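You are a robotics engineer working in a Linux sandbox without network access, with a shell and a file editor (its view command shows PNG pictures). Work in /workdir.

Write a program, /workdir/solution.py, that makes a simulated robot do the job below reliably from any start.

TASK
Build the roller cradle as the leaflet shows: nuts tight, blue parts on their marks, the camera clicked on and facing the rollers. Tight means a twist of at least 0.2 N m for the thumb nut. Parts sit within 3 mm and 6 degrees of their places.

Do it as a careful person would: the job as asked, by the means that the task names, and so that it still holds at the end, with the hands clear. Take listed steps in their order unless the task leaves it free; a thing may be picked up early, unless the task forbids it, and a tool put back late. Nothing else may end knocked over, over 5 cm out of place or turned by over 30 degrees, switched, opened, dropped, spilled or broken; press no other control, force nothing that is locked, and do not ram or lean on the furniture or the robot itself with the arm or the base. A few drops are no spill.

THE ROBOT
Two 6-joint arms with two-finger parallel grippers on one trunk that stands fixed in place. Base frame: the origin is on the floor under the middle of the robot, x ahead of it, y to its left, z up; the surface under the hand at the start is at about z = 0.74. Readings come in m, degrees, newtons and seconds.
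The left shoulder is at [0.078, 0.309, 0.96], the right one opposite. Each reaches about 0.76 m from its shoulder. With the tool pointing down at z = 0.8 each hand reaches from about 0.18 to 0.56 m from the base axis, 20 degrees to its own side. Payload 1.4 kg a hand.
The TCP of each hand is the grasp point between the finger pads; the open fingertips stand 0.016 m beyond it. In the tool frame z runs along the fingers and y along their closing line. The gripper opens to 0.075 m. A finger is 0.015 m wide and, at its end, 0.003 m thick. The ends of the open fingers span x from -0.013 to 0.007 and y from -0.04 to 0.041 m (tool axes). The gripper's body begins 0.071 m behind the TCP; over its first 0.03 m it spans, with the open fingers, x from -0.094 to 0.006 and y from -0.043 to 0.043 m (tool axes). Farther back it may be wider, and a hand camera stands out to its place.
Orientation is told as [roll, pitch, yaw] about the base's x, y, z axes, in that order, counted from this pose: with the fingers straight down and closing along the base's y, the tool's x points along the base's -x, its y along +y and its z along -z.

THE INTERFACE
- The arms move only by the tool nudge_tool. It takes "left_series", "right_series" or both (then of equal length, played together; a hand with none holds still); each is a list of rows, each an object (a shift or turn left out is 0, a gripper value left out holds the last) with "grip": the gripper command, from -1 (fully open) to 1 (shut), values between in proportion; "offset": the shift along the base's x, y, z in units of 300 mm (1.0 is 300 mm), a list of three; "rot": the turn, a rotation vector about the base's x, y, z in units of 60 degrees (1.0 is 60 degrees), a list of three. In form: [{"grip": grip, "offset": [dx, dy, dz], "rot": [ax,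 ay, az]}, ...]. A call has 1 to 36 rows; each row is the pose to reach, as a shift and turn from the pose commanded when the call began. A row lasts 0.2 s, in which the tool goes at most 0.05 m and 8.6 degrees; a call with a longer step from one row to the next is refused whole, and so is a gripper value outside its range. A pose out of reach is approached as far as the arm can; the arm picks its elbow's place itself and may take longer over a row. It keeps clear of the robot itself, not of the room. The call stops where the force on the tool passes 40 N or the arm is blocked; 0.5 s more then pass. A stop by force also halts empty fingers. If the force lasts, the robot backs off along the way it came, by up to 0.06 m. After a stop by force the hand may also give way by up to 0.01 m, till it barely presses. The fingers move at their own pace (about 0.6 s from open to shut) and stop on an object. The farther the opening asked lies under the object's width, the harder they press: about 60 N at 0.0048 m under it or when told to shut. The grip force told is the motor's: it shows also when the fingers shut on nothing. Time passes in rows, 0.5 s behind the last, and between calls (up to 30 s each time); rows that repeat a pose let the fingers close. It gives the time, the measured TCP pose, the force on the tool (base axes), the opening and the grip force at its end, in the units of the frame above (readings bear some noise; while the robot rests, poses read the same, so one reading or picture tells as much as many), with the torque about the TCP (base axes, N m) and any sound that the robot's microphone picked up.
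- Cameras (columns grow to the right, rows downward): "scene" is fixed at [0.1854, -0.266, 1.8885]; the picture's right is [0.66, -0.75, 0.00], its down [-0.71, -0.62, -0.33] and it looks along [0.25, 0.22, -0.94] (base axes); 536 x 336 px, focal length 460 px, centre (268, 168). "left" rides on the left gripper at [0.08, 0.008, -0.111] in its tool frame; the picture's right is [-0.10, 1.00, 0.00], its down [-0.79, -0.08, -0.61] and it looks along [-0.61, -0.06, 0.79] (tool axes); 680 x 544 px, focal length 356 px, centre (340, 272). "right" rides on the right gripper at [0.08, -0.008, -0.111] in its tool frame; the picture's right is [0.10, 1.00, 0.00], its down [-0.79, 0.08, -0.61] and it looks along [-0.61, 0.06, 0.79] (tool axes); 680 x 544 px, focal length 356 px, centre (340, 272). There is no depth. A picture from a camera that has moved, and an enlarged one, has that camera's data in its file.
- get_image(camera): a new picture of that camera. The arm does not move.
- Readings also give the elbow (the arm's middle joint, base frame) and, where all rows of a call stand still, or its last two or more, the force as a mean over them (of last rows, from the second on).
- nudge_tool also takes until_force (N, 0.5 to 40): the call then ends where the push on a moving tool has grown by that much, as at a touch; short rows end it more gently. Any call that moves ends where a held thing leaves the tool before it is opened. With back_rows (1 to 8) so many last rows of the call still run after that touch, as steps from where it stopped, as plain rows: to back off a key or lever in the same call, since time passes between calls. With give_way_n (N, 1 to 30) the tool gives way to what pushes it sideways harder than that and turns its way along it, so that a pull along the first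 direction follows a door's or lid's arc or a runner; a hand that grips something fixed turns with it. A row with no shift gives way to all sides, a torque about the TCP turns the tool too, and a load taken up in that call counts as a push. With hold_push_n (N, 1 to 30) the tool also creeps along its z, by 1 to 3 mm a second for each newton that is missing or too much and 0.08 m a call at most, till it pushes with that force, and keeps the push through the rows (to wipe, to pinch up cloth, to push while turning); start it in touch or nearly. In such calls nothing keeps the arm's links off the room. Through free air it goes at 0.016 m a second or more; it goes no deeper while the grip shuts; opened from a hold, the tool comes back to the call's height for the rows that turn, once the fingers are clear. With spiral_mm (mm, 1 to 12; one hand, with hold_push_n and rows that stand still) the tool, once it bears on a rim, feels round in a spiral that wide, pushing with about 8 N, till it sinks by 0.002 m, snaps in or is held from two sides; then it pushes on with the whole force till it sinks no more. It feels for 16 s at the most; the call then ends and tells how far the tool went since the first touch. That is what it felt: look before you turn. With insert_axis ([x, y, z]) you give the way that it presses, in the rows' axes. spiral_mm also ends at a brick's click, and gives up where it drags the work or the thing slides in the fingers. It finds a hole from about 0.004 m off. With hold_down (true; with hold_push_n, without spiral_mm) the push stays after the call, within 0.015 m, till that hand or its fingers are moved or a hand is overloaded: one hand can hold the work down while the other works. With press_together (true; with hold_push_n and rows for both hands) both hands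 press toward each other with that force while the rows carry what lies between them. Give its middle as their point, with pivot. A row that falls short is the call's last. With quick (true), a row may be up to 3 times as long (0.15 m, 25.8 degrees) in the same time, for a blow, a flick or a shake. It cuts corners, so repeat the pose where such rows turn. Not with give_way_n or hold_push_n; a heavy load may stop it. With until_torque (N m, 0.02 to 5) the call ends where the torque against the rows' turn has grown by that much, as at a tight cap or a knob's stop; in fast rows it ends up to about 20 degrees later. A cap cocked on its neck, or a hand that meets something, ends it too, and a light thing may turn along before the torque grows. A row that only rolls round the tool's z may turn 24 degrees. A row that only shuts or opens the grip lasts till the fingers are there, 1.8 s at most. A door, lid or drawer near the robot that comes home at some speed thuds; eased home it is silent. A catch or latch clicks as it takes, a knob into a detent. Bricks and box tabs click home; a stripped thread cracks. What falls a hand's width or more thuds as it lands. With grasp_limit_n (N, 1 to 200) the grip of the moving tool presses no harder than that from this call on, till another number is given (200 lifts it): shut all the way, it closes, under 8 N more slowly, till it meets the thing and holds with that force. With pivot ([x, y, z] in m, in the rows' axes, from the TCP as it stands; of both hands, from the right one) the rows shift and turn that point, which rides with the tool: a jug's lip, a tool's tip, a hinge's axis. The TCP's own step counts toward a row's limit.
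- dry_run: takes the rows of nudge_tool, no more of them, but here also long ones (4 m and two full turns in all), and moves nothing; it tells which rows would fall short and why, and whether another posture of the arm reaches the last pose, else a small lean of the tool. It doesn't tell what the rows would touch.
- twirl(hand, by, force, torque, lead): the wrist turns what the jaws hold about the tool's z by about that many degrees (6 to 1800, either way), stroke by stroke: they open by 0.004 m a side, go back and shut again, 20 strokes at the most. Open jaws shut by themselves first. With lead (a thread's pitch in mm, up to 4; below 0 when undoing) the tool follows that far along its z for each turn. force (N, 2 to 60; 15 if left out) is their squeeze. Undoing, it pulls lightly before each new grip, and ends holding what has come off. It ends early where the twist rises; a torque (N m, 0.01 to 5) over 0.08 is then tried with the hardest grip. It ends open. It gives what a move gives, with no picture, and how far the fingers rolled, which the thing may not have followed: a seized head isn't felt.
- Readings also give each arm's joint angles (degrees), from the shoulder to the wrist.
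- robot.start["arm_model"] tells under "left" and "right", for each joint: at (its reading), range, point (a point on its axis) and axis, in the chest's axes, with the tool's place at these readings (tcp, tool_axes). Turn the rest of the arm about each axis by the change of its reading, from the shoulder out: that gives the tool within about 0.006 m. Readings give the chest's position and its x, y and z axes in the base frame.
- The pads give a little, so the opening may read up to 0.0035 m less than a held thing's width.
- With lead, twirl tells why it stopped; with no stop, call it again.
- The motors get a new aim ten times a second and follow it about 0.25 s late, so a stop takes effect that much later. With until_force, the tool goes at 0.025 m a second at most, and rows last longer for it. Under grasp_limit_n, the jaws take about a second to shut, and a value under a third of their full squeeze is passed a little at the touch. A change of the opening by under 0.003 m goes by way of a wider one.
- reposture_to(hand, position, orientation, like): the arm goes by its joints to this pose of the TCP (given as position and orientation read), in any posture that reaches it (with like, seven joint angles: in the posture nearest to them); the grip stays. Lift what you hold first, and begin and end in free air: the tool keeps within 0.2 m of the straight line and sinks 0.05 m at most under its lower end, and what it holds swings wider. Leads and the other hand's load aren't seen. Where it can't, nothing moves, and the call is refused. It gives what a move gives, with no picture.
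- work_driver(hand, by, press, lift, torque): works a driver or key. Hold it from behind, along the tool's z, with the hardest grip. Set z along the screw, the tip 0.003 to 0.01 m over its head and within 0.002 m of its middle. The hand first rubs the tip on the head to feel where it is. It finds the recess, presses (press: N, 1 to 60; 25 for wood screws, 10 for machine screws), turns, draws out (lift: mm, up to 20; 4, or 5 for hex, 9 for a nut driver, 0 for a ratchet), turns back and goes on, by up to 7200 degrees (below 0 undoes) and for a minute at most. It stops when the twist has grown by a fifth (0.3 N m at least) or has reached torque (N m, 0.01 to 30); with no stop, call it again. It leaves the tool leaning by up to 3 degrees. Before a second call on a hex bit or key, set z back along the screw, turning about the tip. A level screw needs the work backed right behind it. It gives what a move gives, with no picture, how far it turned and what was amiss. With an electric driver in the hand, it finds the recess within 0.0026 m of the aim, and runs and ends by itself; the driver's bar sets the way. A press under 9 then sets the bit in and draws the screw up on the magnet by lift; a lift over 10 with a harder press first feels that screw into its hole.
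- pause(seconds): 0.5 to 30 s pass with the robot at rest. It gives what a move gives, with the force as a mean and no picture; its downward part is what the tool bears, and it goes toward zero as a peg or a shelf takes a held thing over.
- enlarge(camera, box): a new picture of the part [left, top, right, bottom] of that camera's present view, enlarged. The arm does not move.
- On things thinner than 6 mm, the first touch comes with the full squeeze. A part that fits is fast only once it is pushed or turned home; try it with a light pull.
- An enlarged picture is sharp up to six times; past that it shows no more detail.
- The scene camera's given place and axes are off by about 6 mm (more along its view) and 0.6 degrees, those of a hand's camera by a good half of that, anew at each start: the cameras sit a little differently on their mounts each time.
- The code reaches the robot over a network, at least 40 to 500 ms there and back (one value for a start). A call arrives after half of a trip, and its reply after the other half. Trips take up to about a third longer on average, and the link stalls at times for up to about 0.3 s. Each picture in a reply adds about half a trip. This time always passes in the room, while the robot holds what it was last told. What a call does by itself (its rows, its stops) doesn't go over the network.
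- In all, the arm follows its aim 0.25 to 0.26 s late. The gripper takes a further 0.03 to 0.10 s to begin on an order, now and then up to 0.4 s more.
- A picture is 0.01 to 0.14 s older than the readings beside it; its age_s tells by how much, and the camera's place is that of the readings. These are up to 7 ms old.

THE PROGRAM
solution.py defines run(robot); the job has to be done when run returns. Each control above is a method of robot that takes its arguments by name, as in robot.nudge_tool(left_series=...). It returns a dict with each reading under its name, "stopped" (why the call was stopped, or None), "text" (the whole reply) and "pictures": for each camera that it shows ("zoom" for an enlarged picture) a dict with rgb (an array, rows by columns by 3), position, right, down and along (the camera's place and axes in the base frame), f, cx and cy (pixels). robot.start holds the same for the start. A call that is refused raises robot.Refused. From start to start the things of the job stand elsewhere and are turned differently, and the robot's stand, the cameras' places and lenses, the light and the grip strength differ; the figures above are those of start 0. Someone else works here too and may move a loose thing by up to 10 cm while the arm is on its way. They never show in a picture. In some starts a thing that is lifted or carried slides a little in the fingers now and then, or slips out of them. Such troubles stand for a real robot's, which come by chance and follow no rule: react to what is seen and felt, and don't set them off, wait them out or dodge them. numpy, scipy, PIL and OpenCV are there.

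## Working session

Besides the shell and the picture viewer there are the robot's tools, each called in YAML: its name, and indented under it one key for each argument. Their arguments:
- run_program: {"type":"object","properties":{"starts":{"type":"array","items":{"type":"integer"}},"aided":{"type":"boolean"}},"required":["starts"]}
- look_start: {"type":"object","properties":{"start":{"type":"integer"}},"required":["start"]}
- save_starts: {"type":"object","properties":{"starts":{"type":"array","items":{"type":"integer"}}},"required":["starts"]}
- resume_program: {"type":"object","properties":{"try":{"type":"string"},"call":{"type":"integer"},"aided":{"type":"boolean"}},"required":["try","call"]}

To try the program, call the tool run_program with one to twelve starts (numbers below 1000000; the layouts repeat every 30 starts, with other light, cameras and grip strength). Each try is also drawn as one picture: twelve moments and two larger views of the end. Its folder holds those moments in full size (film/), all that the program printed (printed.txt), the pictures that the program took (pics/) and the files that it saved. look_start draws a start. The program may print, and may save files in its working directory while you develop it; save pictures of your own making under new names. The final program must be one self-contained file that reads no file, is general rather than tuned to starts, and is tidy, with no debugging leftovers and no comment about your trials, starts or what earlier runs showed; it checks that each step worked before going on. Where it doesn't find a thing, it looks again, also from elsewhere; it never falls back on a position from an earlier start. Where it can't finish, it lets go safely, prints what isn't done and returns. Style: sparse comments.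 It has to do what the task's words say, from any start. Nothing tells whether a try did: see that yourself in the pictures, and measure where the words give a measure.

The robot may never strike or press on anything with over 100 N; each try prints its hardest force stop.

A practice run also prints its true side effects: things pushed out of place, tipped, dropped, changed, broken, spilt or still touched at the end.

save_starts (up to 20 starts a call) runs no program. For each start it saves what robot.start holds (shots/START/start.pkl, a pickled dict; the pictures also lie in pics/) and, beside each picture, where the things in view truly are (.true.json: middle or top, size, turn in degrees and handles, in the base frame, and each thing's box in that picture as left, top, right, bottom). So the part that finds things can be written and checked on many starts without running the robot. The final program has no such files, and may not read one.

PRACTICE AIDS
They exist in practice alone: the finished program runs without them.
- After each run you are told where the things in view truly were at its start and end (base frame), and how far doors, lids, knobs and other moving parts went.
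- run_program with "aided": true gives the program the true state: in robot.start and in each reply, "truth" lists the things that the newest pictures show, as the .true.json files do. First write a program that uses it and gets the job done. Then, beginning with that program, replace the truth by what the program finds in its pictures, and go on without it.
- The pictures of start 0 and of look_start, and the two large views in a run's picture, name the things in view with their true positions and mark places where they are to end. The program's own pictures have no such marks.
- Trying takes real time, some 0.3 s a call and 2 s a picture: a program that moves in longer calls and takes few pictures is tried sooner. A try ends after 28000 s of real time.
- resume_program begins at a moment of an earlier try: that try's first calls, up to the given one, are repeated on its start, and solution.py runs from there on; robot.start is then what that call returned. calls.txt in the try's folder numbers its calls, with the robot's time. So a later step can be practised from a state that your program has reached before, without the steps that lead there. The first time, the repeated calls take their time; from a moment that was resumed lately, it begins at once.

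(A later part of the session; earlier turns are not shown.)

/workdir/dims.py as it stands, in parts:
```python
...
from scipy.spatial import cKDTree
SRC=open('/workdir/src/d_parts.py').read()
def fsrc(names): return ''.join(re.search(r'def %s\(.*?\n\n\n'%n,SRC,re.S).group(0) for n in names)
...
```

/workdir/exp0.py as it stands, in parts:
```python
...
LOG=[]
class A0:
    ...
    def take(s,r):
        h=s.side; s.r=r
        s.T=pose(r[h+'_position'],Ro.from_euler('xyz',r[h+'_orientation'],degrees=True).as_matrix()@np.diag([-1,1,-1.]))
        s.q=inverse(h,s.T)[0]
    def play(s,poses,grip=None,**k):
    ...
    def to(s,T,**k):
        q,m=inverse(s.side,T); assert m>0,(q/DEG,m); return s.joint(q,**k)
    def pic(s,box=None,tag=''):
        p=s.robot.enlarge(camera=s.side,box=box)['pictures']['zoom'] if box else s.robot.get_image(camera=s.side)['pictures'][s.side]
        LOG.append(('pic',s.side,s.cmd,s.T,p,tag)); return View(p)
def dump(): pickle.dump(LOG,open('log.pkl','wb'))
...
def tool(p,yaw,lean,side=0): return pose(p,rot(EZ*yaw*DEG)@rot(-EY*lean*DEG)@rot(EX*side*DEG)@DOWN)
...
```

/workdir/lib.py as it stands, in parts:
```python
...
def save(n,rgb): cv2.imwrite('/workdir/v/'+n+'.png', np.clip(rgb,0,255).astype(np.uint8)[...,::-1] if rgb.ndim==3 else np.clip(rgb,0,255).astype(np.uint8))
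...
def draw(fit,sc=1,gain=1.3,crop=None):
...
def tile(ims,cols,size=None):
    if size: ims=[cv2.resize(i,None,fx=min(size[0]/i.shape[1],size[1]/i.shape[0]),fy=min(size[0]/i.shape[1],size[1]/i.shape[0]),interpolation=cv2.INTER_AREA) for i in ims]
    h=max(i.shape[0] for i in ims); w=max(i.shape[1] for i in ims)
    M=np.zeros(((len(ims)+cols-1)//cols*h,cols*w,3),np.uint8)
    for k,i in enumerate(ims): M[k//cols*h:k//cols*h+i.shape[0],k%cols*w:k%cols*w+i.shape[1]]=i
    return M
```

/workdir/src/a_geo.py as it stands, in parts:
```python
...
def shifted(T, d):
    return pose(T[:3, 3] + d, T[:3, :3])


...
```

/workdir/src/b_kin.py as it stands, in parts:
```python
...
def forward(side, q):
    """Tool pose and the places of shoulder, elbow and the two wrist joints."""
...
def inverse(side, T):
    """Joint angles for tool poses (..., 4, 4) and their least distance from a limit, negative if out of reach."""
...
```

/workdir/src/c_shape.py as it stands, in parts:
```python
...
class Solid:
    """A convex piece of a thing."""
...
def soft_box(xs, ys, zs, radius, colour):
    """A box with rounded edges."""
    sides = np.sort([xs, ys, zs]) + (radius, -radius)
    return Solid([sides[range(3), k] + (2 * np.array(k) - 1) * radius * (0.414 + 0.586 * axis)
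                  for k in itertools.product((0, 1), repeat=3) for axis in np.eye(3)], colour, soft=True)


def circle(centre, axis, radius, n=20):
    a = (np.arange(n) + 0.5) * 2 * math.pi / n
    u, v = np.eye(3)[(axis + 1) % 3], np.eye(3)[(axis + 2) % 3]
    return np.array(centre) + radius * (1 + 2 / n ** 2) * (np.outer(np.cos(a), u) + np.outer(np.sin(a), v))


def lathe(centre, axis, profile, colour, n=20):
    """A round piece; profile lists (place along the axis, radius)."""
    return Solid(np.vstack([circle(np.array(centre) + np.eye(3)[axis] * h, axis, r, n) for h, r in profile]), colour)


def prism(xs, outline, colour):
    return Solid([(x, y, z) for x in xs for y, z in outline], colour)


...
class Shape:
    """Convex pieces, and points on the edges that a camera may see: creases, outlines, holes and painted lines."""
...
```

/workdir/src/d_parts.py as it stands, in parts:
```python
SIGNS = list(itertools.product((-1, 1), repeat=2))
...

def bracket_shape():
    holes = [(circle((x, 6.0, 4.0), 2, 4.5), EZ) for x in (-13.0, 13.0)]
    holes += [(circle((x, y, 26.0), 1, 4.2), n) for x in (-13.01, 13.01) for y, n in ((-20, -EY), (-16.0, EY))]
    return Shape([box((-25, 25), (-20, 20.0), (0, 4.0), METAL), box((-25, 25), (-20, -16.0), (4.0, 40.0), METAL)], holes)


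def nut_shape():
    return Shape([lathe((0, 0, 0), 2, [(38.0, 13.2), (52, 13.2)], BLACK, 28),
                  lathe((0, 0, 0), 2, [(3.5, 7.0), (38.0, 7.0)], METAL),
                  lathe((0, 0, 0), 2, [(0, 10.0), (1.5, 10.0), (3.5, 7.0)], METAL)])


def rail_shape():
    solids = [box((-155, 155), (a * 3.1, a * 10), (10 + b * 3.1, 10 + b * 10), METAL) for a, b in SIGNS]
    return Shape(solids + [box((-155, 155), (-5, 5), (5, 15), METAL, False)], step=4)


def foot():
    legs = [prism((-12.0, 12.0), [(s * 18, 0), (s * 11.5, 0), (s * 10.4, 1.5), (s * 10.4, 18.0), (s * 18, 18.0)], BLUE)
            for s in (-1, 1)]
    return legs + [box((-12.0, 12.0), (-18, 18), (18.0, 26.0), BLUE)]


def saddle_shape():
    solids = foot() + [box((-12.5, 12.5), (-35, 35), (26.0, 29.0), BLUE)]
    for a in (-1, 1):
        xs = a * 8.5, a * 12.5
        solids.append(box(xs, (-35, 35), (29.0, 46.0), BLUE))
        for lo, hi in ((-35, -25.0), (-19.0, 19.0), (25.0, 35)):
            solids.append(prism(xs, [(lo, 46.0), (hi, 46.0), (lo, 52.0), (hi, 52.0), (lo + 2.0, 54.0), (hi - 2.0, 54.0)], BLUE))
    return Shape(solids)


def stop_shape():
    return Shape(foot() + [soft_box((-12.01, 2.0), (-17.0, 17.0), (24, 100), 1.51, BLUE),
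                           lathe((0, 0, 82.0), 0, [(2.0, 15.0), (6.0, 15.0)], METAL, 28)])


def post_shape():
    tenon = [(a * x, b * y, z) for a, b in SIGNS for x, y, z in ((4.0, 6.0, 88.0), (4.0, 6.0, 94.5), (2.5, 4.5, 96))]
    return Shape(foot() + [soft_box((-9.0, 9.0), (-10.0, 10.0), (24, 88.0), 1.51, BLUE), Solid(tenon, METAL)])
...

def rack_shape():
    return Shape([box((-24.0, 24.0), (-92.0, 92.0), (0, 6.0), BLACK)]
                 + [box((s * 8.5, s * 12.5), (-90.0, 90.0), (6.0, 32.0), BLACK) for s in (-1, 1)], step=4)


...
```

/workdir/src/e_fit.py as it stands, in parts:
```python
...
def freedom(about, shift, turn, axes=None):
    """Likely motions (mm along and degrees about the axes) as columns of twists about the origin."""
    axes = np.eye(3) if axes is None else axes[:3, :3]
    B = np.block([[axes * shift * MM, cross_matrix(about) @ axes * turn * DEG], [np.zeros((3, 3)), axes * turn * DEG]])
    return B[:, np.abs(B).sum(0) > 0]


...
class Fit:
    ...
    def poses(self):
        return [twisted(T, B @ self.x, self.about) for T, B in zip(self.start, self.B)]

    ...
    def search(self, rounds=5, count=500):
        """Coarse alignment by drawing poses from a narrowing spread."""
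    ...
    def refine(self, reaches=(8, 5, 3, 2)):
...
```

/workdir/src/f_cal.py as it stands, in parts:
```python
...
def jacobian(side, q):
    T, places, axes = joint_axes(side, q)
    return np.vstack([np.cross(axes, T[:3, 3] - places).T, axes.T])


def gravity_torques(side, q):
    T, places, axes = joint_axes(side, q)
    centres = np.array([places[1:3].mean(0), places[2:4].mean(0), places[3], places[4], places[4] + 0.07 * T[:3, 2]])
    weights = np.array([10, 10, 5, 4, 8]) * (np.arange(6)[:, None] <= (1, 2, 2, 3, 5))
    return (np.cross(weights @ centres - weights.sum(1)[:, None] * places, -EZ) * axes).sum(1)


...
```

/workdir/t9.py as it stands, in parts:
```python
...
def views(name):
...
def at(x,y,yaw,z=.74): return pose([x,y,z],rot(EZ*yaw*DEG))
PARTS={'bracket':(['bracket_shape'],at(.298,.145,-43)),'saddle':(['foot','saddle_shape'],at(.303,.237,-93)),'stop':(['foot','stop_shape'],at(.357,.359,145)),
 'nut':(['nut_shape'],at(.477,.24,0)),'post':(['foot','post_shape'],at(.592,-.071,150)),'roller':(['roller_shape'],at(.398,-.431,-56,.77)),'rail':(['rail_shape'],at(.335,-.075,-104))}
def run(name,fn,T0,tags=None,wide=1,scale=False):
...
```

View /workdir/v/a.png

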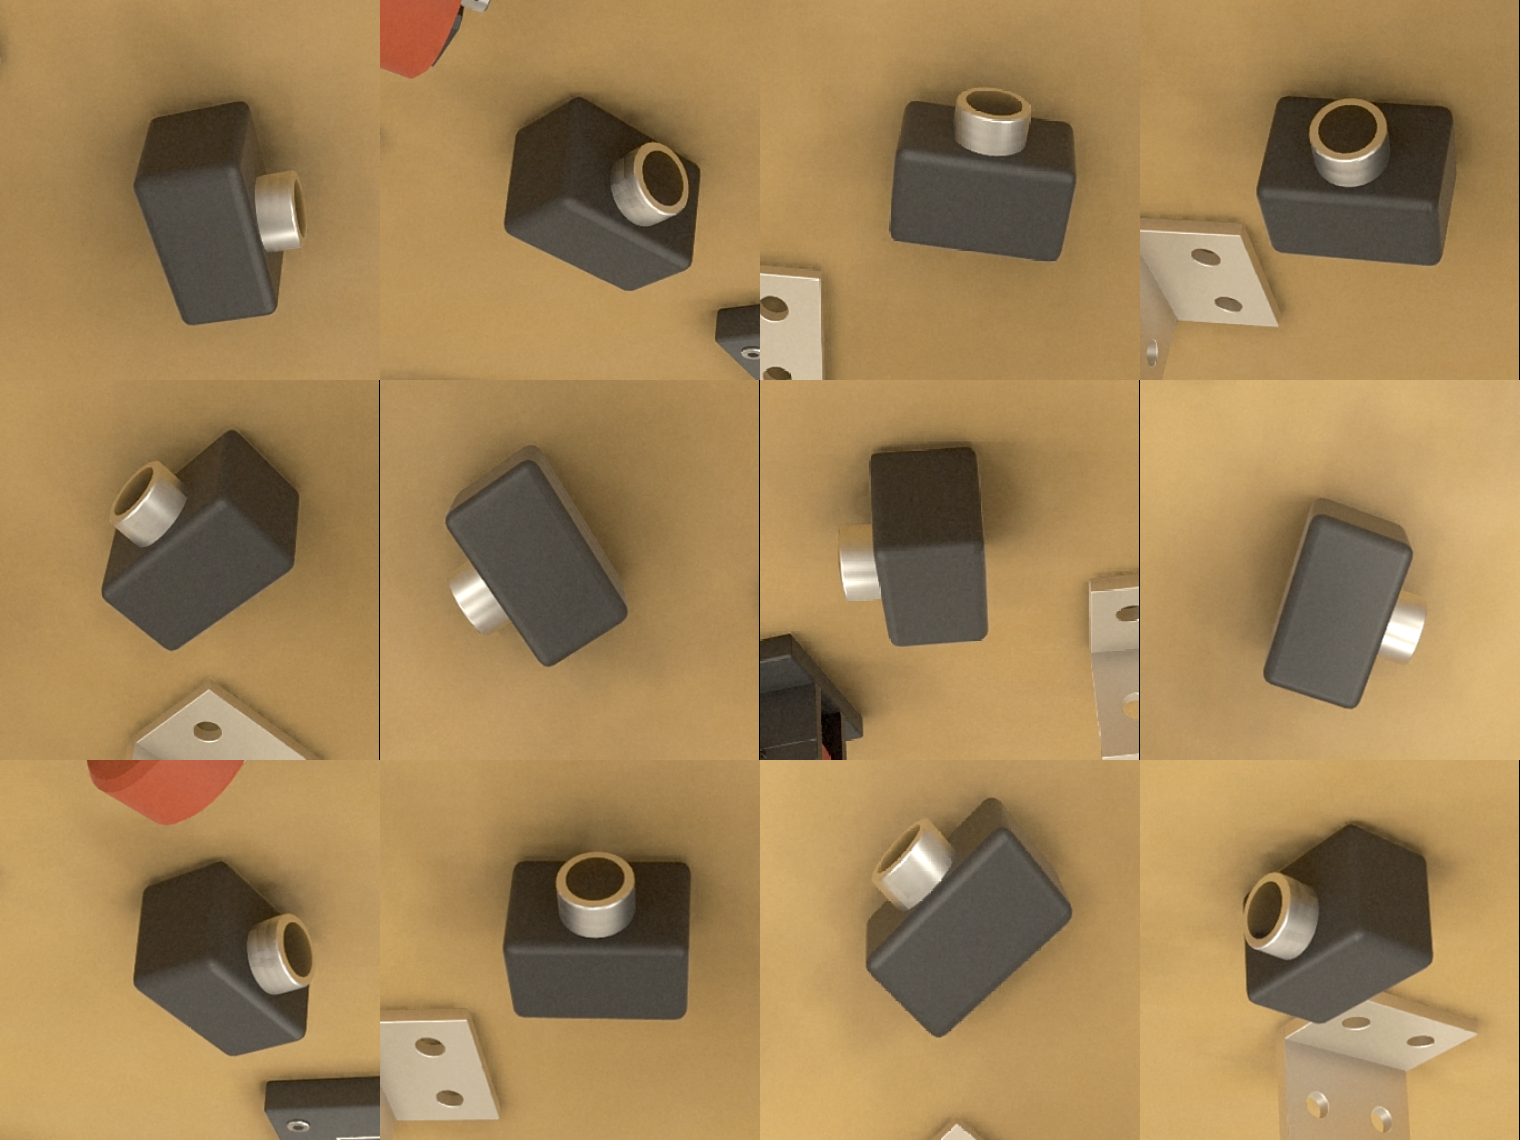

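View /workdir/v/b.png

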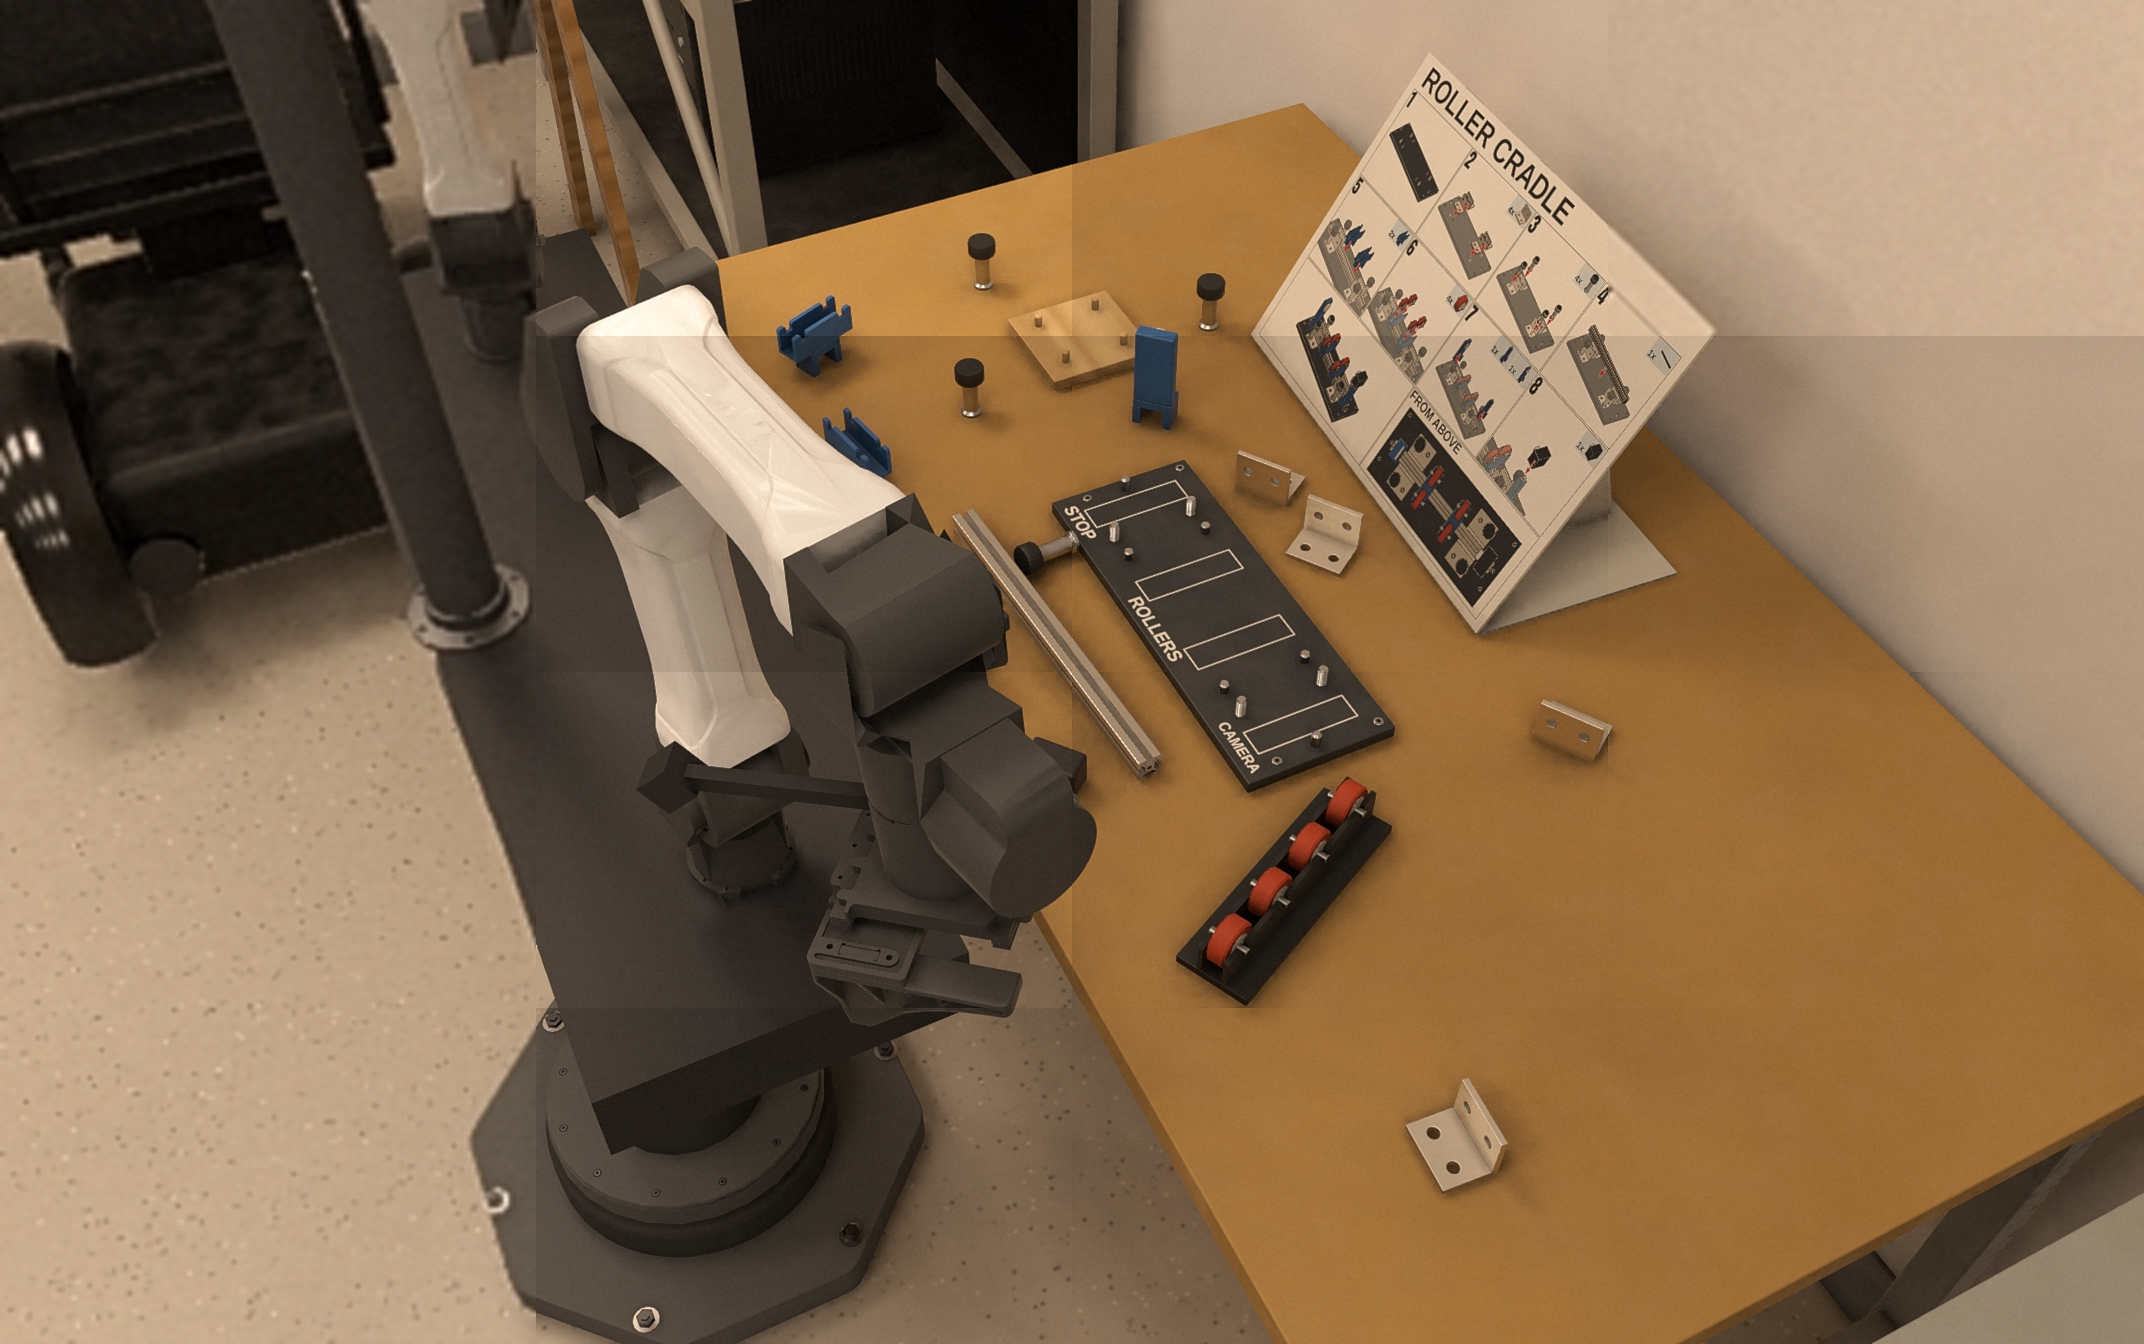

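```bash
cd /workdir && python - <<'E'
import re
s=open('src/d_parts.py').read()
a=s.index('def bracket_shape'); b=s.index('def rack_shape')
s=s[:a]+'''def bracket_shape():
    holes = [(circle((x, 6, 4.1), 2, 4.42), EZ) for x in (-13, 13)]
    holes += [(circle((x, y, 24), 1, 4.4), n) for x in (-13, 13) for y, n in ((-20, -EY), (-15.9, EY))]
    return Shape([box((-25, 25), (-20, 20), (0, 4.1), METAL), box((-25, 25), (-20, -15.9), (4.1, 40), METAL)], holes)


def nut_shape():
    return Shape([lathe((0, 0, 0), 2, [(39.0, 13.1), (52, 13.1)], BLACK, 28),
                  lathe((0, 0, 0), 2, [(5.4, 6.95), (39.0, 6.95)], METAL),
                  lathe((0, 0, 0), 2, [(0, 9.4), (3.25, 9.4), (5.4, 6.95)], METAL)])


def rail_shape():
    solids = [box((-155, 155), (a * 3.1, a * 10), (10 + b * 3.1, 10 + b * 10), METAL) for a, b in SIGNS]
    return Shape(solids + [box((-155, 155), (-5, 5), (5, 15), METAL, False)], step=4)


def foot(half, top):
    legs = [prism((-half, half), [(s * 18, 0), (s * 11.7, 0), (s * 10.45, 1.3), (s * 10.45, 19.5), (s * 18, 19.5)], BLUE)
            for s in (-1, 1)]
    return legs + [box((-half, half), (-18, 18), (19.5, top), BLUE)]


def saddle_shape():
    solids = foot(12.5, 27.0) + [box((-12.5, 12.5), (-35, 35), (27.0, 29.4), BLUE)]
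    for a in (-1, 1):
        xs = a * 8.5, a * 12.5
        solids.append(box(xs, (-35, 35), (29.4, 45.7), BLUE))
        for lo, hi in ((-35, -26.6), (-19.6, 19.6), (26.6, 35)):
            outline = [(lo, 45.7), (hi, 45.7), (lo, 51.8), (hi, 51.8), (lo + 1.3, 53.8), (hi - 1.3, 53.8)]
            solids.append(prism(xs, outline, BLUE))
    return Shape(solids)


def stop_shape():
    return Shape(foot(11.9, 26.3) + [soft_box((-11.85, 1.8), (-17.85, 17.85), (24, 100), 1.75, BLUE),
                                     lathe((0, 0, 82.1), 0, [(1.8, 15.0), (6.4, 15.0)], METAL, 28)])


def post_shape():
    tenon = [(a * x, b * y, z) for a, b in SIGNS for x, y, z in ((4.05, 6.05, 88), (4.05, 6.05, 94.4), (2.6, 4.6, 96))]
    return Shape(foot(11.9, 26.3) + [soft_box((-8.9, 8.9), (-8.9, 8.9), (24, 88), 1.35, BLUE), Solid(tenon, METAL)])


def camera_shape():
    return Shape([soft_box((-12.0, 12.0), (-20.0, 20.0), (0, 30.0), 2.5, BLACK),
                  lathe((0, 0, 17.0), 0, [(12.0, 8.5), (21.0, 8.5)], METAL)], [(circle((21.0, 0, 17.0), 0, 6.5), EX)])


def roller_shape():
    return Shape([lathe((0, 0, 0), 0, [(-7.5, 14.0), (-6.5, 18), (6.5, 18), (7.5, 14.0)], RED, 32),
                  lathe((0, 0, 0), 0, [(-15.4, 2.7), (15.4, 2.7)], METAL, 12)],
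                 [(circle((s * 7.5, 0, 0), 0, 10.85), s * EX) for s in (-1, 1)], step=2)


'''+s[b:]
open('src/d_parts.py','w').write(s)
E
cat > t11.py <<'E'
from lib import *
for st in (7,37):
  for side in ('left','right'):
    L=[l for f in ('005','006') for l in pickle.load(open(f'runs/{f}_start{st}/log.pkl','rb')) if l[0]=='move' and l[1]==side]
    lag=[];tau=[];G=[]
    for l in L:
        q=inverse(side,l[3])[0]; lag.append(inverse(side,l[2])[0]-q); r=l[4]
        tau.append(-jacobian(side,q).T@np.r_[r[side+'_force'],r[side+'_ft_torque']]); G.append(gravity_torques(side,q))
    lag,tau,G=map(np.array,(lag,tau,G))
    print(st,side,len(L))
    for j in range(6):
        A=np.c_[lag[:,j],np.ones(len(L))]; c=np.linalg.lstsq(A,tau[:,j],rcond=None)[0]
        print('  j',j,'k %.1f b %.2f res %.3f'%(c[0],c[1],(A@c-tau[:,j]).std()),'lag pct',np.percentile(lag[:,j]/DEG,[5,25,50,75,95]).round(2))
print(L[3][4]['text'])
E
python t11.py
cat > t10.py <<'E'
from t9 import *
V=views(['camera']); sh=camera_shape(); best=[]
for yaw in range(0,360,30):
    T0=at(.505,-.275,yaw); f=Fit(V[3],[(sh,T0)],[(freedom(T0[:3,3],np.array([8,8,0]),np.array([0,0,12])),[0])]).search().refine(); best.append((f.support[0],f.poses()[0]))
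T0=max(best,key=lambda b:b[0])[1]
fits=run('camera',['camera_shape'],T0,wide=3); ims=[draw(f,2,crop=0) for f in fits[1:9:2]]
fits=run('roller',*PARTS['roller']); ims+=[draw(f,2,crop=0) for f in fits[1:9:2]]
save('a',tile(ims,4,(400,400)))
V=views(['rail']); save('b',tile([v.rgb for v in V[:6]],3))
E
python t10.py
```

```text
7 left 104
  j 0 k 18.4 b -0.02 res 0.253 lag pct [-0.32 -0.13  0.06  0.19  0.36]
  j 1 k -17.1 b -0.07 res 0.356 lag pct [-0.83 -0.4   0.11  0.68  1.12]
  j 2 k 49.4 b -0.04 res 0.805 lag pct [-1.3  -0.8  -0.29  0.35  1.01]
  j 3 k -29.2 b -0.08 res 0.683 lag pct [-0.59 -0.19  0.2   0.44  0.88]
  j 4 k -0.3 b -0.00 res 0.105 lag pct [-0.53 -0.29 -0.12  0.34  0.59]
  j 5 k 7.9 b -0.01 res 0.090 lag pct [-0.59 -0.3   0.19  0.52  0.75]
7 right 104
  j 0 k 10.6 b -0.01 res 0.338 lag pct [-0.51 -0.28 -0.08  0.19  0.42]
  j 1 k -23.3 b -0.06 res 0.402 lag pct [-1.13 -0.61  0.15  0.49  1.09]
  j 2 k 53.3 b -0.19 res 0.955 lag pct [-1.15 -0.18  0.19  0.65  1.37]
  j 3 k -37.3 b -0.10 res 0.841 lag pct [-0.79 -0.35 -0.05  0.13  0.74]
  j 4 k 0.5 b -0.01 res 0.111 lag pct [-0.8  -0.33  0.18  0.39  0.62]
  j 5 k 7.9 b 0.01 res 0.132 lag pct [-0.64 -0.19  0.1   0.4   0.69]
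37 left 104
  j 0 k 18.2 b -0.04 res 0.254 lag pct [-0.28 -0.15  0.07  0.19  0.33]
  j 1 k -21.0 b -0.10 res 0.412 lag pct [-0.81 -0.49  0.34  0.63  1.01]
  j 2 k 87.3 b 0.09 res 0.682 lag pct [-1.17 -0.68 -0.23  0.28  0.61]
  j 3 k -30.0 b -0.10 res 0.772 lag pct [-0.46 -0.14  0.07  0.38  0.73]
  j 4 k 0.2 b -0.00 res 0.104 lag pct [-0.62 -0.32 -0.1   0.29  0.59]
  j 5 k 8.2 b -0.00 res 0.110 lag pct [-0.68 -0.37  0.3   0.47  0.68]
37 right 104
  j 0 k 25.0 b -0.04 res 0.317 lag pct [-0.42 -0.22  0.09  0.23  0.4 ]
  j 1 k -17.3 b -0.04 res 0.455 lag pct [-1.06 -0.7   0.38  0.6   0.95]
  j 2 k 75.6 b 0.05 res 0.929 lag pct [-1.05 -0.53  0.02  0.44  0.73]
  j 3 k -45.2 b 0.02 res 0.847 lag pct [-0.53 -0.28  0.11  0.32  0.69]
  j 4 k -2.5 b -0.00 res 0.130 lag pct [-0.67 -0.4   0.15  0.4   0.58]
  j 5 k 9.2 b 0.02 res 0.122 lag pct [-0.57 -0.17  0.19  0.38  0.61]
t: 105.4
left_position: [0.1803, 0.5062, 1.0322]
left_orientation: [-0.3, -3.1, 60.5]
left_force: [1.6, 0.7, 1.1]
left_ft_torque: [0.0, -0.04, 0.02]
left_finger_gap: 0.0747
left_gripper_force: 0.0
left_joint angles: [-60.1, 0.6, 0.0, 91.6, 84.7, 89.7, 0.5]
left_elbow: [0.0711, 0.3203, 1.2241]
right_position: [0.3684, -0.1739, 0.9392]
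right_orientation: [-10.1, -22.2, 71.6]
right_force: [3.4, 2.1, 1.2]
right_ft_torque: [-0.04, 0.03, -0.01]
right_finger_gap: 0.075
right_gripper_force: 0.0
right_joint angles: [22.8, 0.3, 0.0, 114.4, 42.8, 80.6, -44.9]
right_elbow: [0.08, -0.2919, 1.224]
right joints allow a turn about the tool's z of: [170.0, -70.0]
chest position: [-0.0001, -0.0, 0.9601]
chest axes: [[1.0, 0.0, 0.0], [0.0, 1.0, 0.0], [0.0, 0.0, 1.0]]
camera_shape() rms 0.40 12.0->12.79(0.02); 20.0->21.73(0.02); 30.0->29.65(0.07); 2.5->2.87(0.08); 17.0->14.79(0.17); 8.5->7.85(0.13); 21.0->19.49(0.08); 6.5->9.99(0.32)
   pose [ 0.4984 -0.2691  0.74  ] 19.722085365422274 z off 0.20661426321610943 support 0.8 21
roller_shape() rms 0.65 7.5->7.58(0.01); 14.0->16.37(0.03); 6.5->6.17(0.02); 15.4->15.42(0.03); 2.7->2.73(0.02); 10.85->10.66(0.03)
   pose [ 0.3934 -0.4313  0.77  ] -55.98790388091971 z off 0.9343313533958231 support 0.68 21
```

View /workdir/v/a.png

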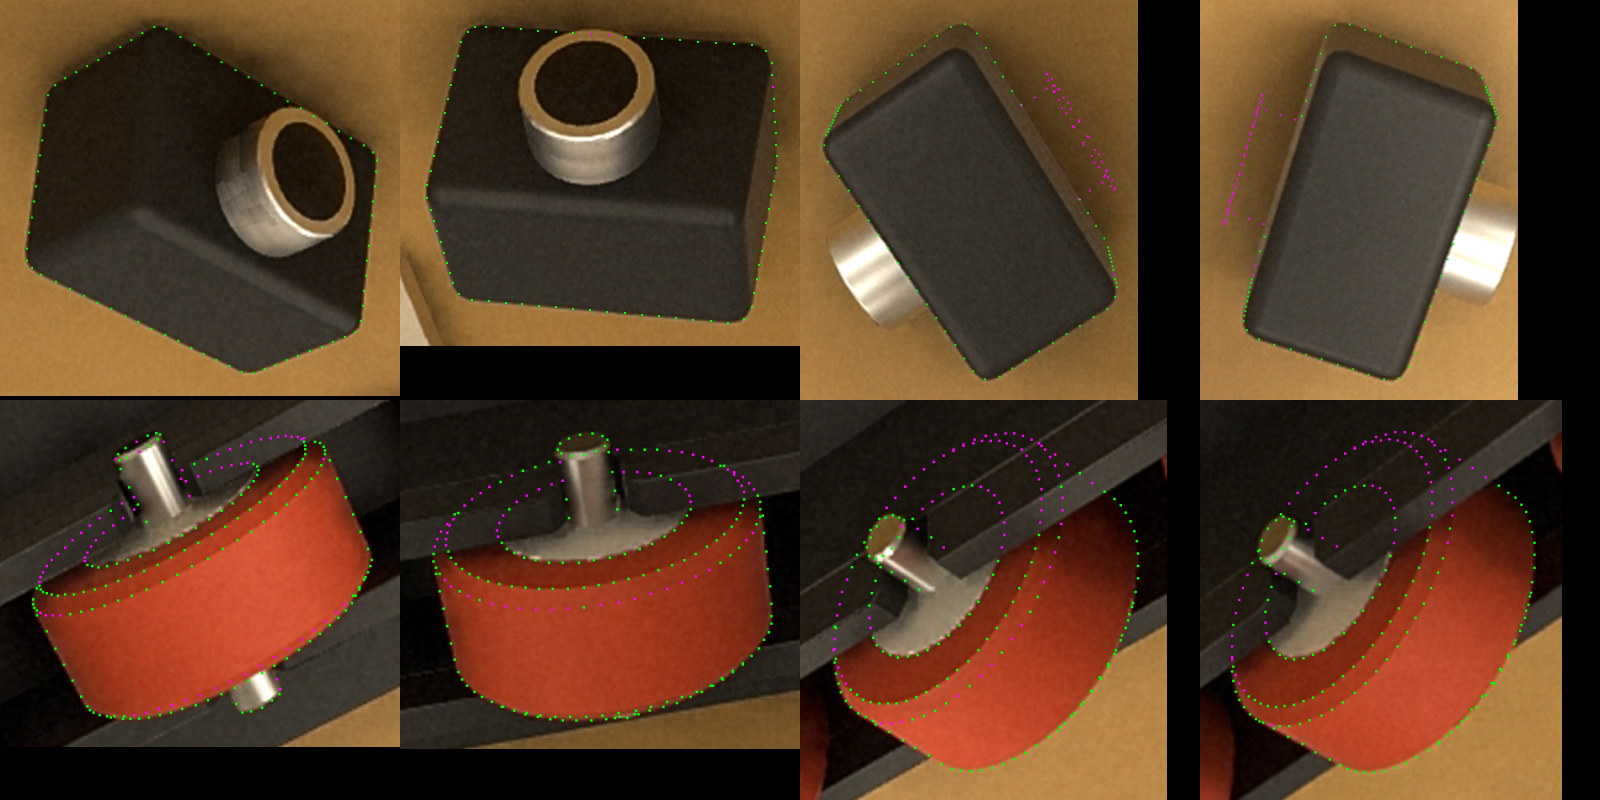

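View /workdir/v/b.png

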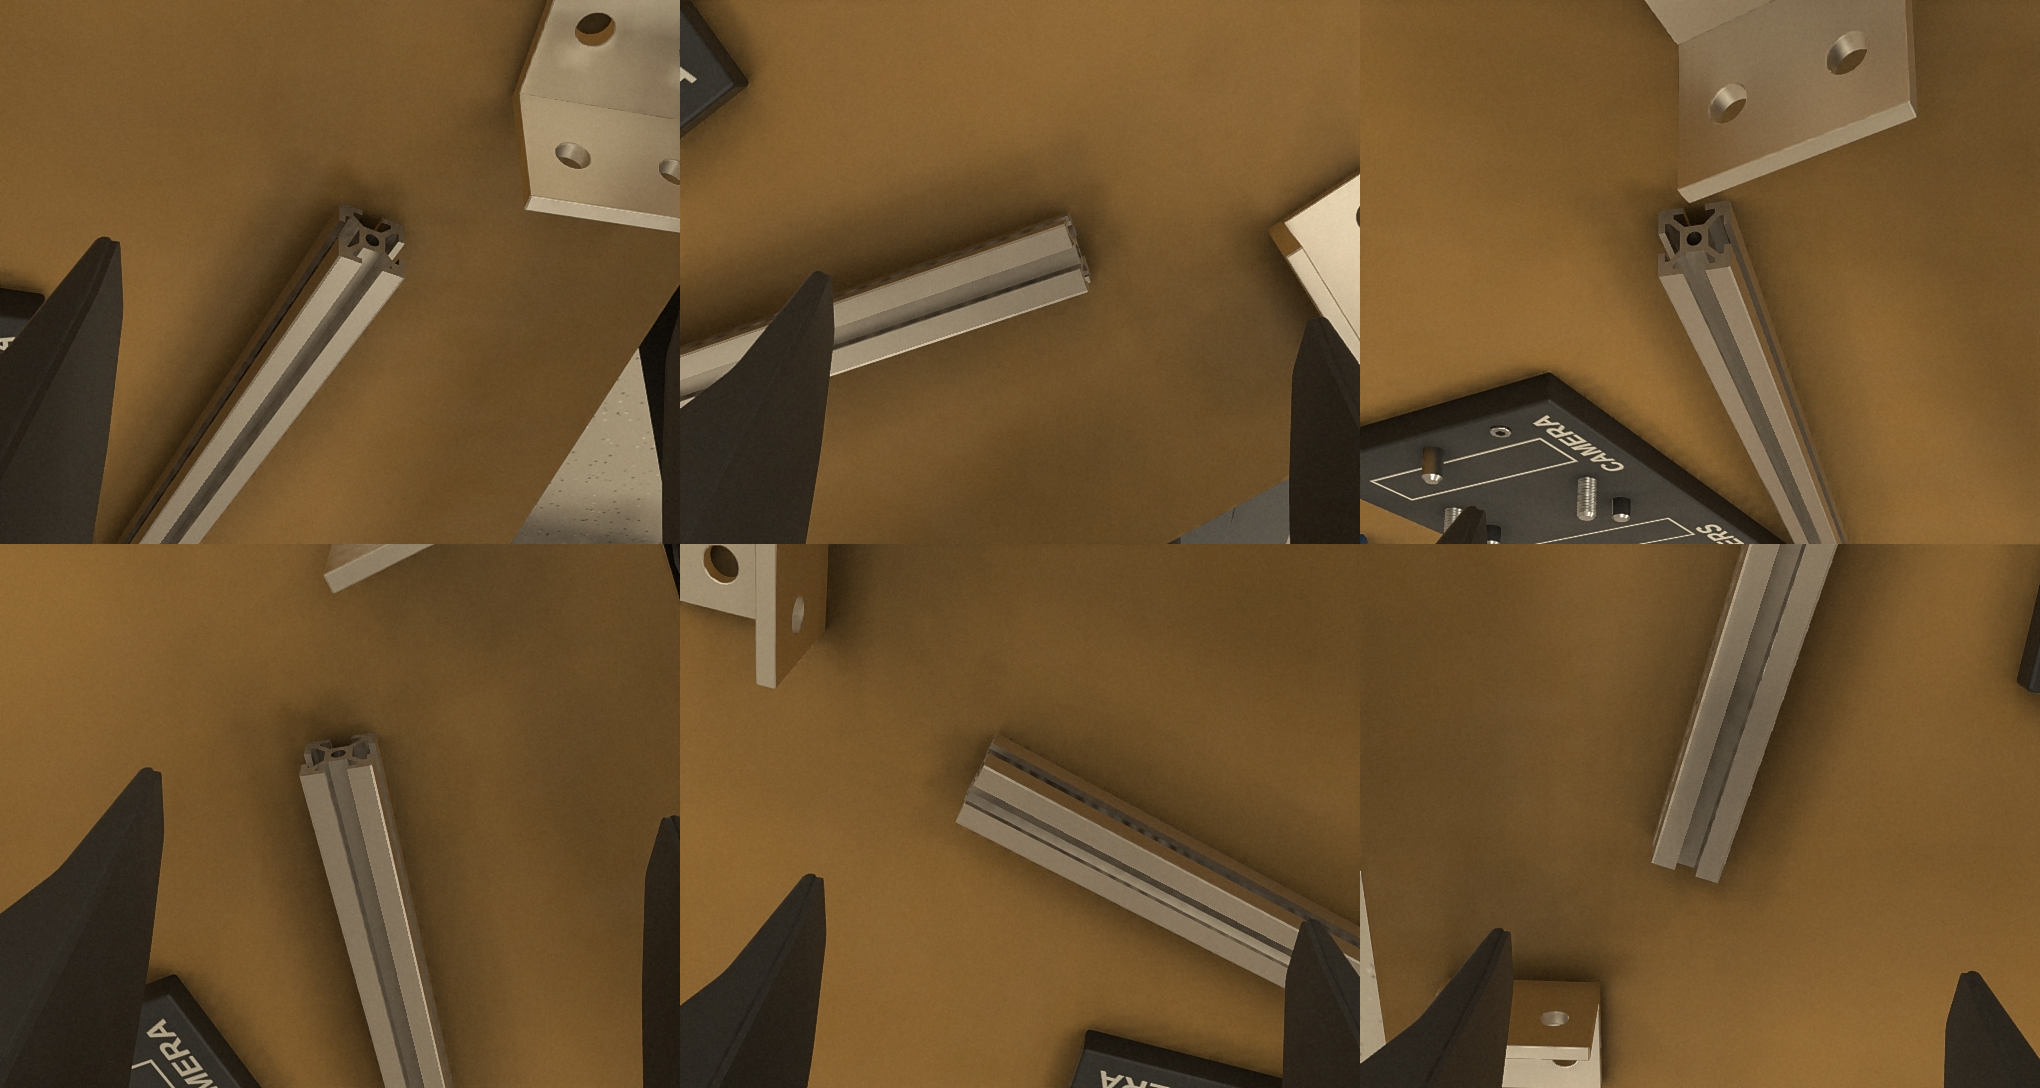

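```bash
cd /workdir && python - <<'E'
s=open('src/d_parts.py').read()
s=s.replace('''soft_box((-12.0, 12.0), (-20.0, 20.0), (0, 30.0), 2.5, BLACK),
                  lathe((0, 0, 17.0), 0, [(12.0, 8.5), (21.0, 8.5)], METAL)], [(circle((21.0, 0, 17.0), 0, 6.5), EX)])''','''soft_box((-12.8, 12.8), (-21.75, 21.75), (0, 29.7), 2.9, BLACK),
                  lathe((0, 0, 17.0), 0, [(12.8, 9.0), (23.0, 9.0)], METAL)], [(circle((23.0, 0, 17.0), 0, 7.0), EX)])''')
s=s.replace('[(-7.5, 14.0), (-6.5, 18), (6.5, 18), (7.5, 14.0)]','[(-7.5, 16.4), (-6.2, 18), (6.2, 18), (7.5, 16.4)]').replace('10.85','10.7')
open('src/d_parts.py','w').write(s)
E
cat > t10.py <<'E'
from t9 import *
fits=run('camera',['camera_shape'],at(.4984,-.2691,199.7),wide=1); ims=[draw(f,2,crop=0) for f in fits[1:5:2]]
V=views(['roller'])
T=at(.3934,-.4313,-56,.74)
for v in V[1:7:3]: ims.append((v.rgb**.6*10).clip(0,255).astype(np.uint8))
L=pickle.load(open('runs/005_start37/log.pkl','rb')); n=0
for a,l in zip(L,L[1:]):
    if l[0]=='pic' and a[0]=='move' and l[1]=='left':
        g=a[4]['left_finger_gap']
        if g<.01 and n<2: n+=1; ims.append((l[4]['rgb'][200:544,170:510]**.5*22).clip(0,255).astype(np.uint8)); ims.append(cv2.resize((l[4]['rgb'][215:315,290:390]**.5*22).clip(0,255).astype(np.uint8),None,fx=5,fy=5,interpolation=cv2.INTER_CUBIC)); print(g)
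save('a',tile(ims,4,(500,450)))
E
python t10.py
```

```text
camera_shape() rms 0.42 12.8->12.80(0.02); 21.75->21.73(0.02); 29.7->29.63(0.07); 2.9->2.87(0.08); 17.0->16.78(0.05); 9.0->9.00(0.02); 23.0->21.83(0.03); 7.0->6.72(0.03)
   pose [ 0.4985 -0.2691  0.74  ] -160.36342370126525 z off 0.03110501934999732 support 0.94 21
0.0
0.0
```

View /workdir/v/a.png

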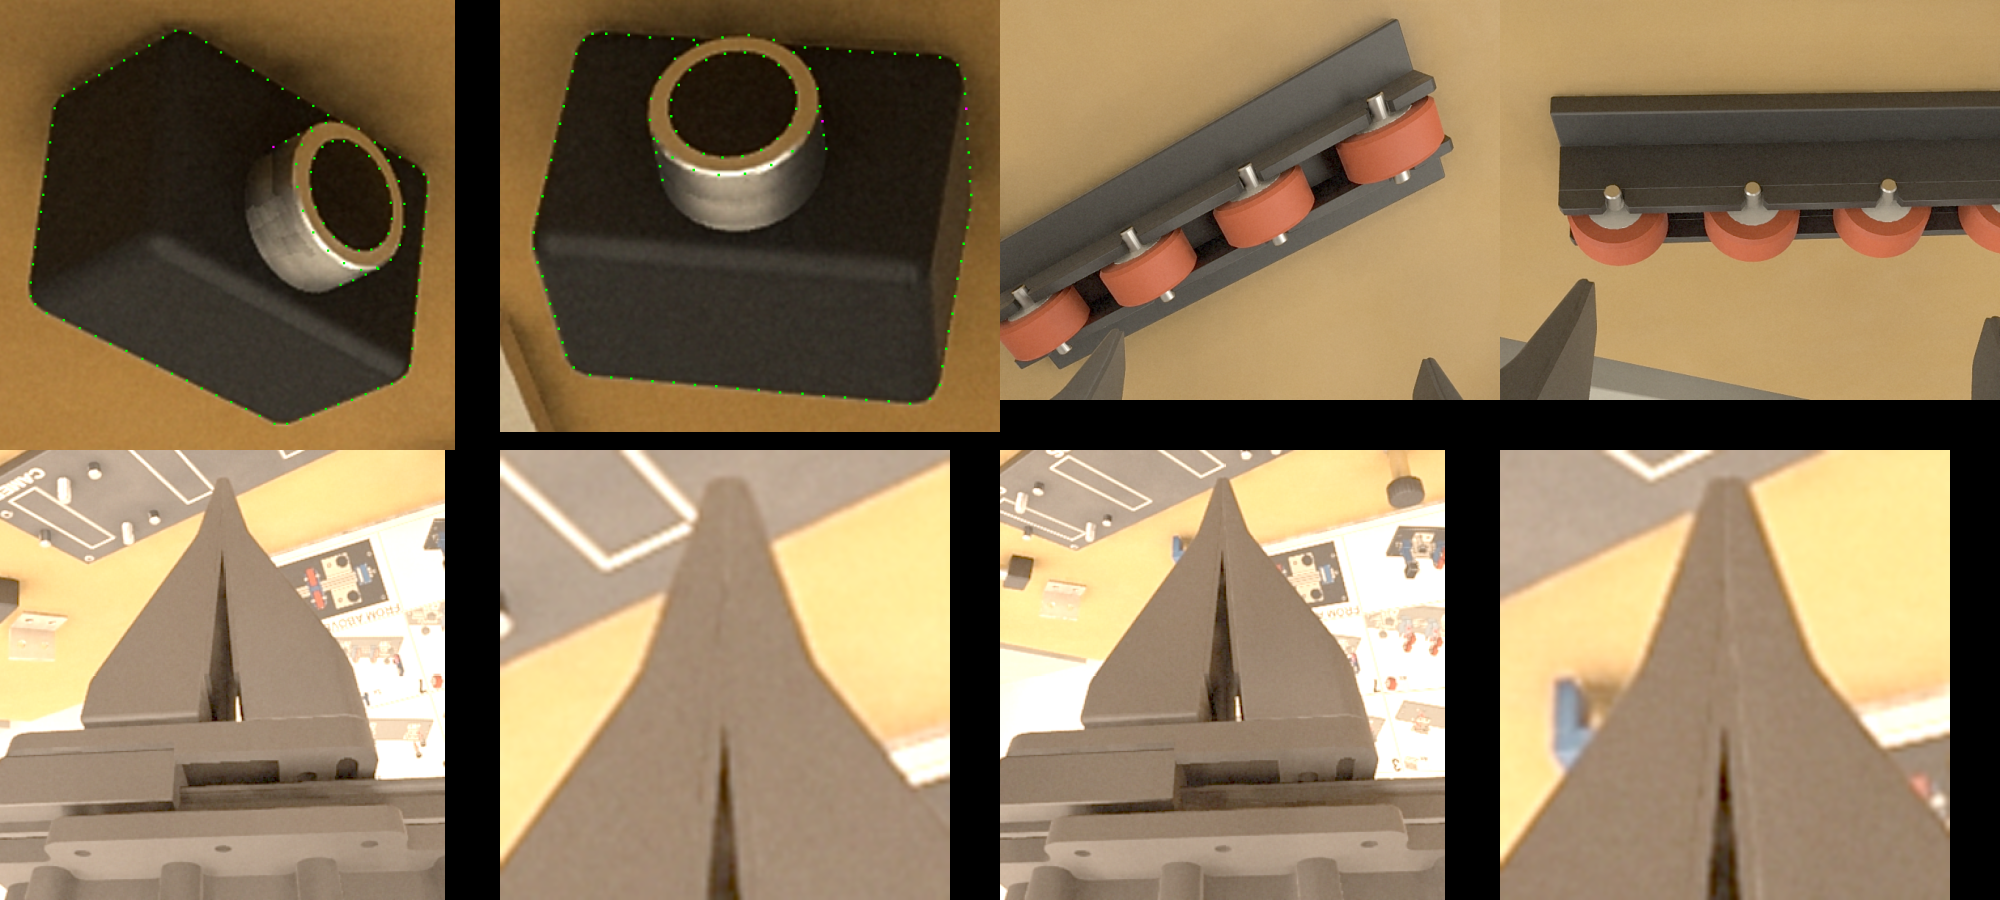

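```bash
cd /workdir && python - <<'E'
s=open('src/d_parts.py').read()
s=s.replace('''lathe((0, 0, 17.0), 0, [(12.8, 9.0), (23.0, 9.0)], METAL)], [(circle((23.0, 0, 17.0), 0, 7.0), EX)])''','''lathe((0, 0, 16.9), 0, [(12.8, 9), (21.9, 9)], METAL)], [(circle((21.9, 0, 16.9), 0, 6.7), EX)])''')
open('src/d_parts.py','w').write(s)
E
cat > solution.py <<'E'
import sys; sys.path.insert(0,'/workdir')
from exp0 import *
def run(robot):
    L,R=A0(robot,'left'),A0(robot,'right')
    def mark(t): LOG.append(('mark',t))
    def pause(a,s):
        r=robot.pause(seconds=s); a.take(r); LOG.append(('move',a.side,a.cmd,a.T,{k:b for k,b in r.items() if k!='pictures'}))
    try:
        LOG.append(('text',robot.dry_run(left_series=[{'offset':[2,0,0]}])['text']))
        mark('start')
        for s in (1,4): pause(L,s)
        L.play([L.cmd]); 
        for a,sg in ((L,1),(R,-1)):
            a.to(tool([.25,sg*.52,.93],sg*50,5)); 
            for g in (-1,0,1):
                a.play([a.cmd],grip=g); a.pic([190,160,490,400],tag='finger')
        L.to(tool([.44,.0,.90],-35,15)); mark('creep')
        for s in (.5,1,2,4,8): pause(L,s)
        mark('steps')
        for sg,n in ((1,12),(-1,18),(1,14)):
            for i in range(n): L.play([forward('left',inverse('left',L.cmd)[0]+sg*.15*DEG)[0]])
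        for lean in (0,25):
            L.to(tool([.43,.0,.83],-35,lean)); L.to(tool([.43,.0,.79],-35,lean)); mark('press%d'%lean)
            for i in range(14): L.play([shifted(L.cmd,-EZ*.003)]*4)
            for i in range(7): L.play([shifted(L.cmd,EZ*.006)]*4)
        L.to(tool([.43,.0,.80],-35,10)); mark('stop')
        r=L.play([shifted(L.cmd,-EZ*.005*i) for i in range(1,13)],until_force=6); LOG.append(('text',r['text']))
        L.cmd=L.T.copy()
        for d in (0,.02,.01,-.01,-.005,.04): L.play([shifted(L.cmd,EZ*d)]*3)
        mark('cross')
        L.play([L.cmd],grip=-1)
        L.to(tool([.36,.1,.98],-45,30)); L.to(tool([.33,.04,1.0],-70,70))
        R.to(tool([.35,-.2,.95],20,0),grip=0)
        for yaw in (20,65,110,-25,-70):
            R.to(tool([.39,-.13,.89],yaw,0)); L.pic(tag='cross'); L.pic([190,0,490,240],tag='crosszoom')
    finally: dump()
E
python - <<'E'
from exp0 import *
for s,T in (('left',tool([.33,.04,1.0],-70,70)),('left',tool([.43,.0,.75],-35,0)),('left',tool([.25,.52,.93],50,5)),('right',tool([.39,-.13,.89],-70,0)),('right',tool([.39,-.13,.89],110,0))):
    q,m=inverse(s,T); print(q/DEG,m/DEG)
E
```

```text
[-29.8635 -15.0841 138.5108  -7.9684 -37.2818  16.0865] 36.48917414742236
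[-38.6945  72.9687  41.5405  65.4908   0.      -3.6945] 22.509226341914964
[ 49.2596   9.9715 104.484   60.5449   0.0645  -0.7375] 27.455106409830126
[20.4483 23.7474 96.4483 59.8044  0.     90.4483] 27.551731182317717
[ 33.8634  26.0802  93.046   60.8738   0.     -76.1366] 27.126236328721475
```

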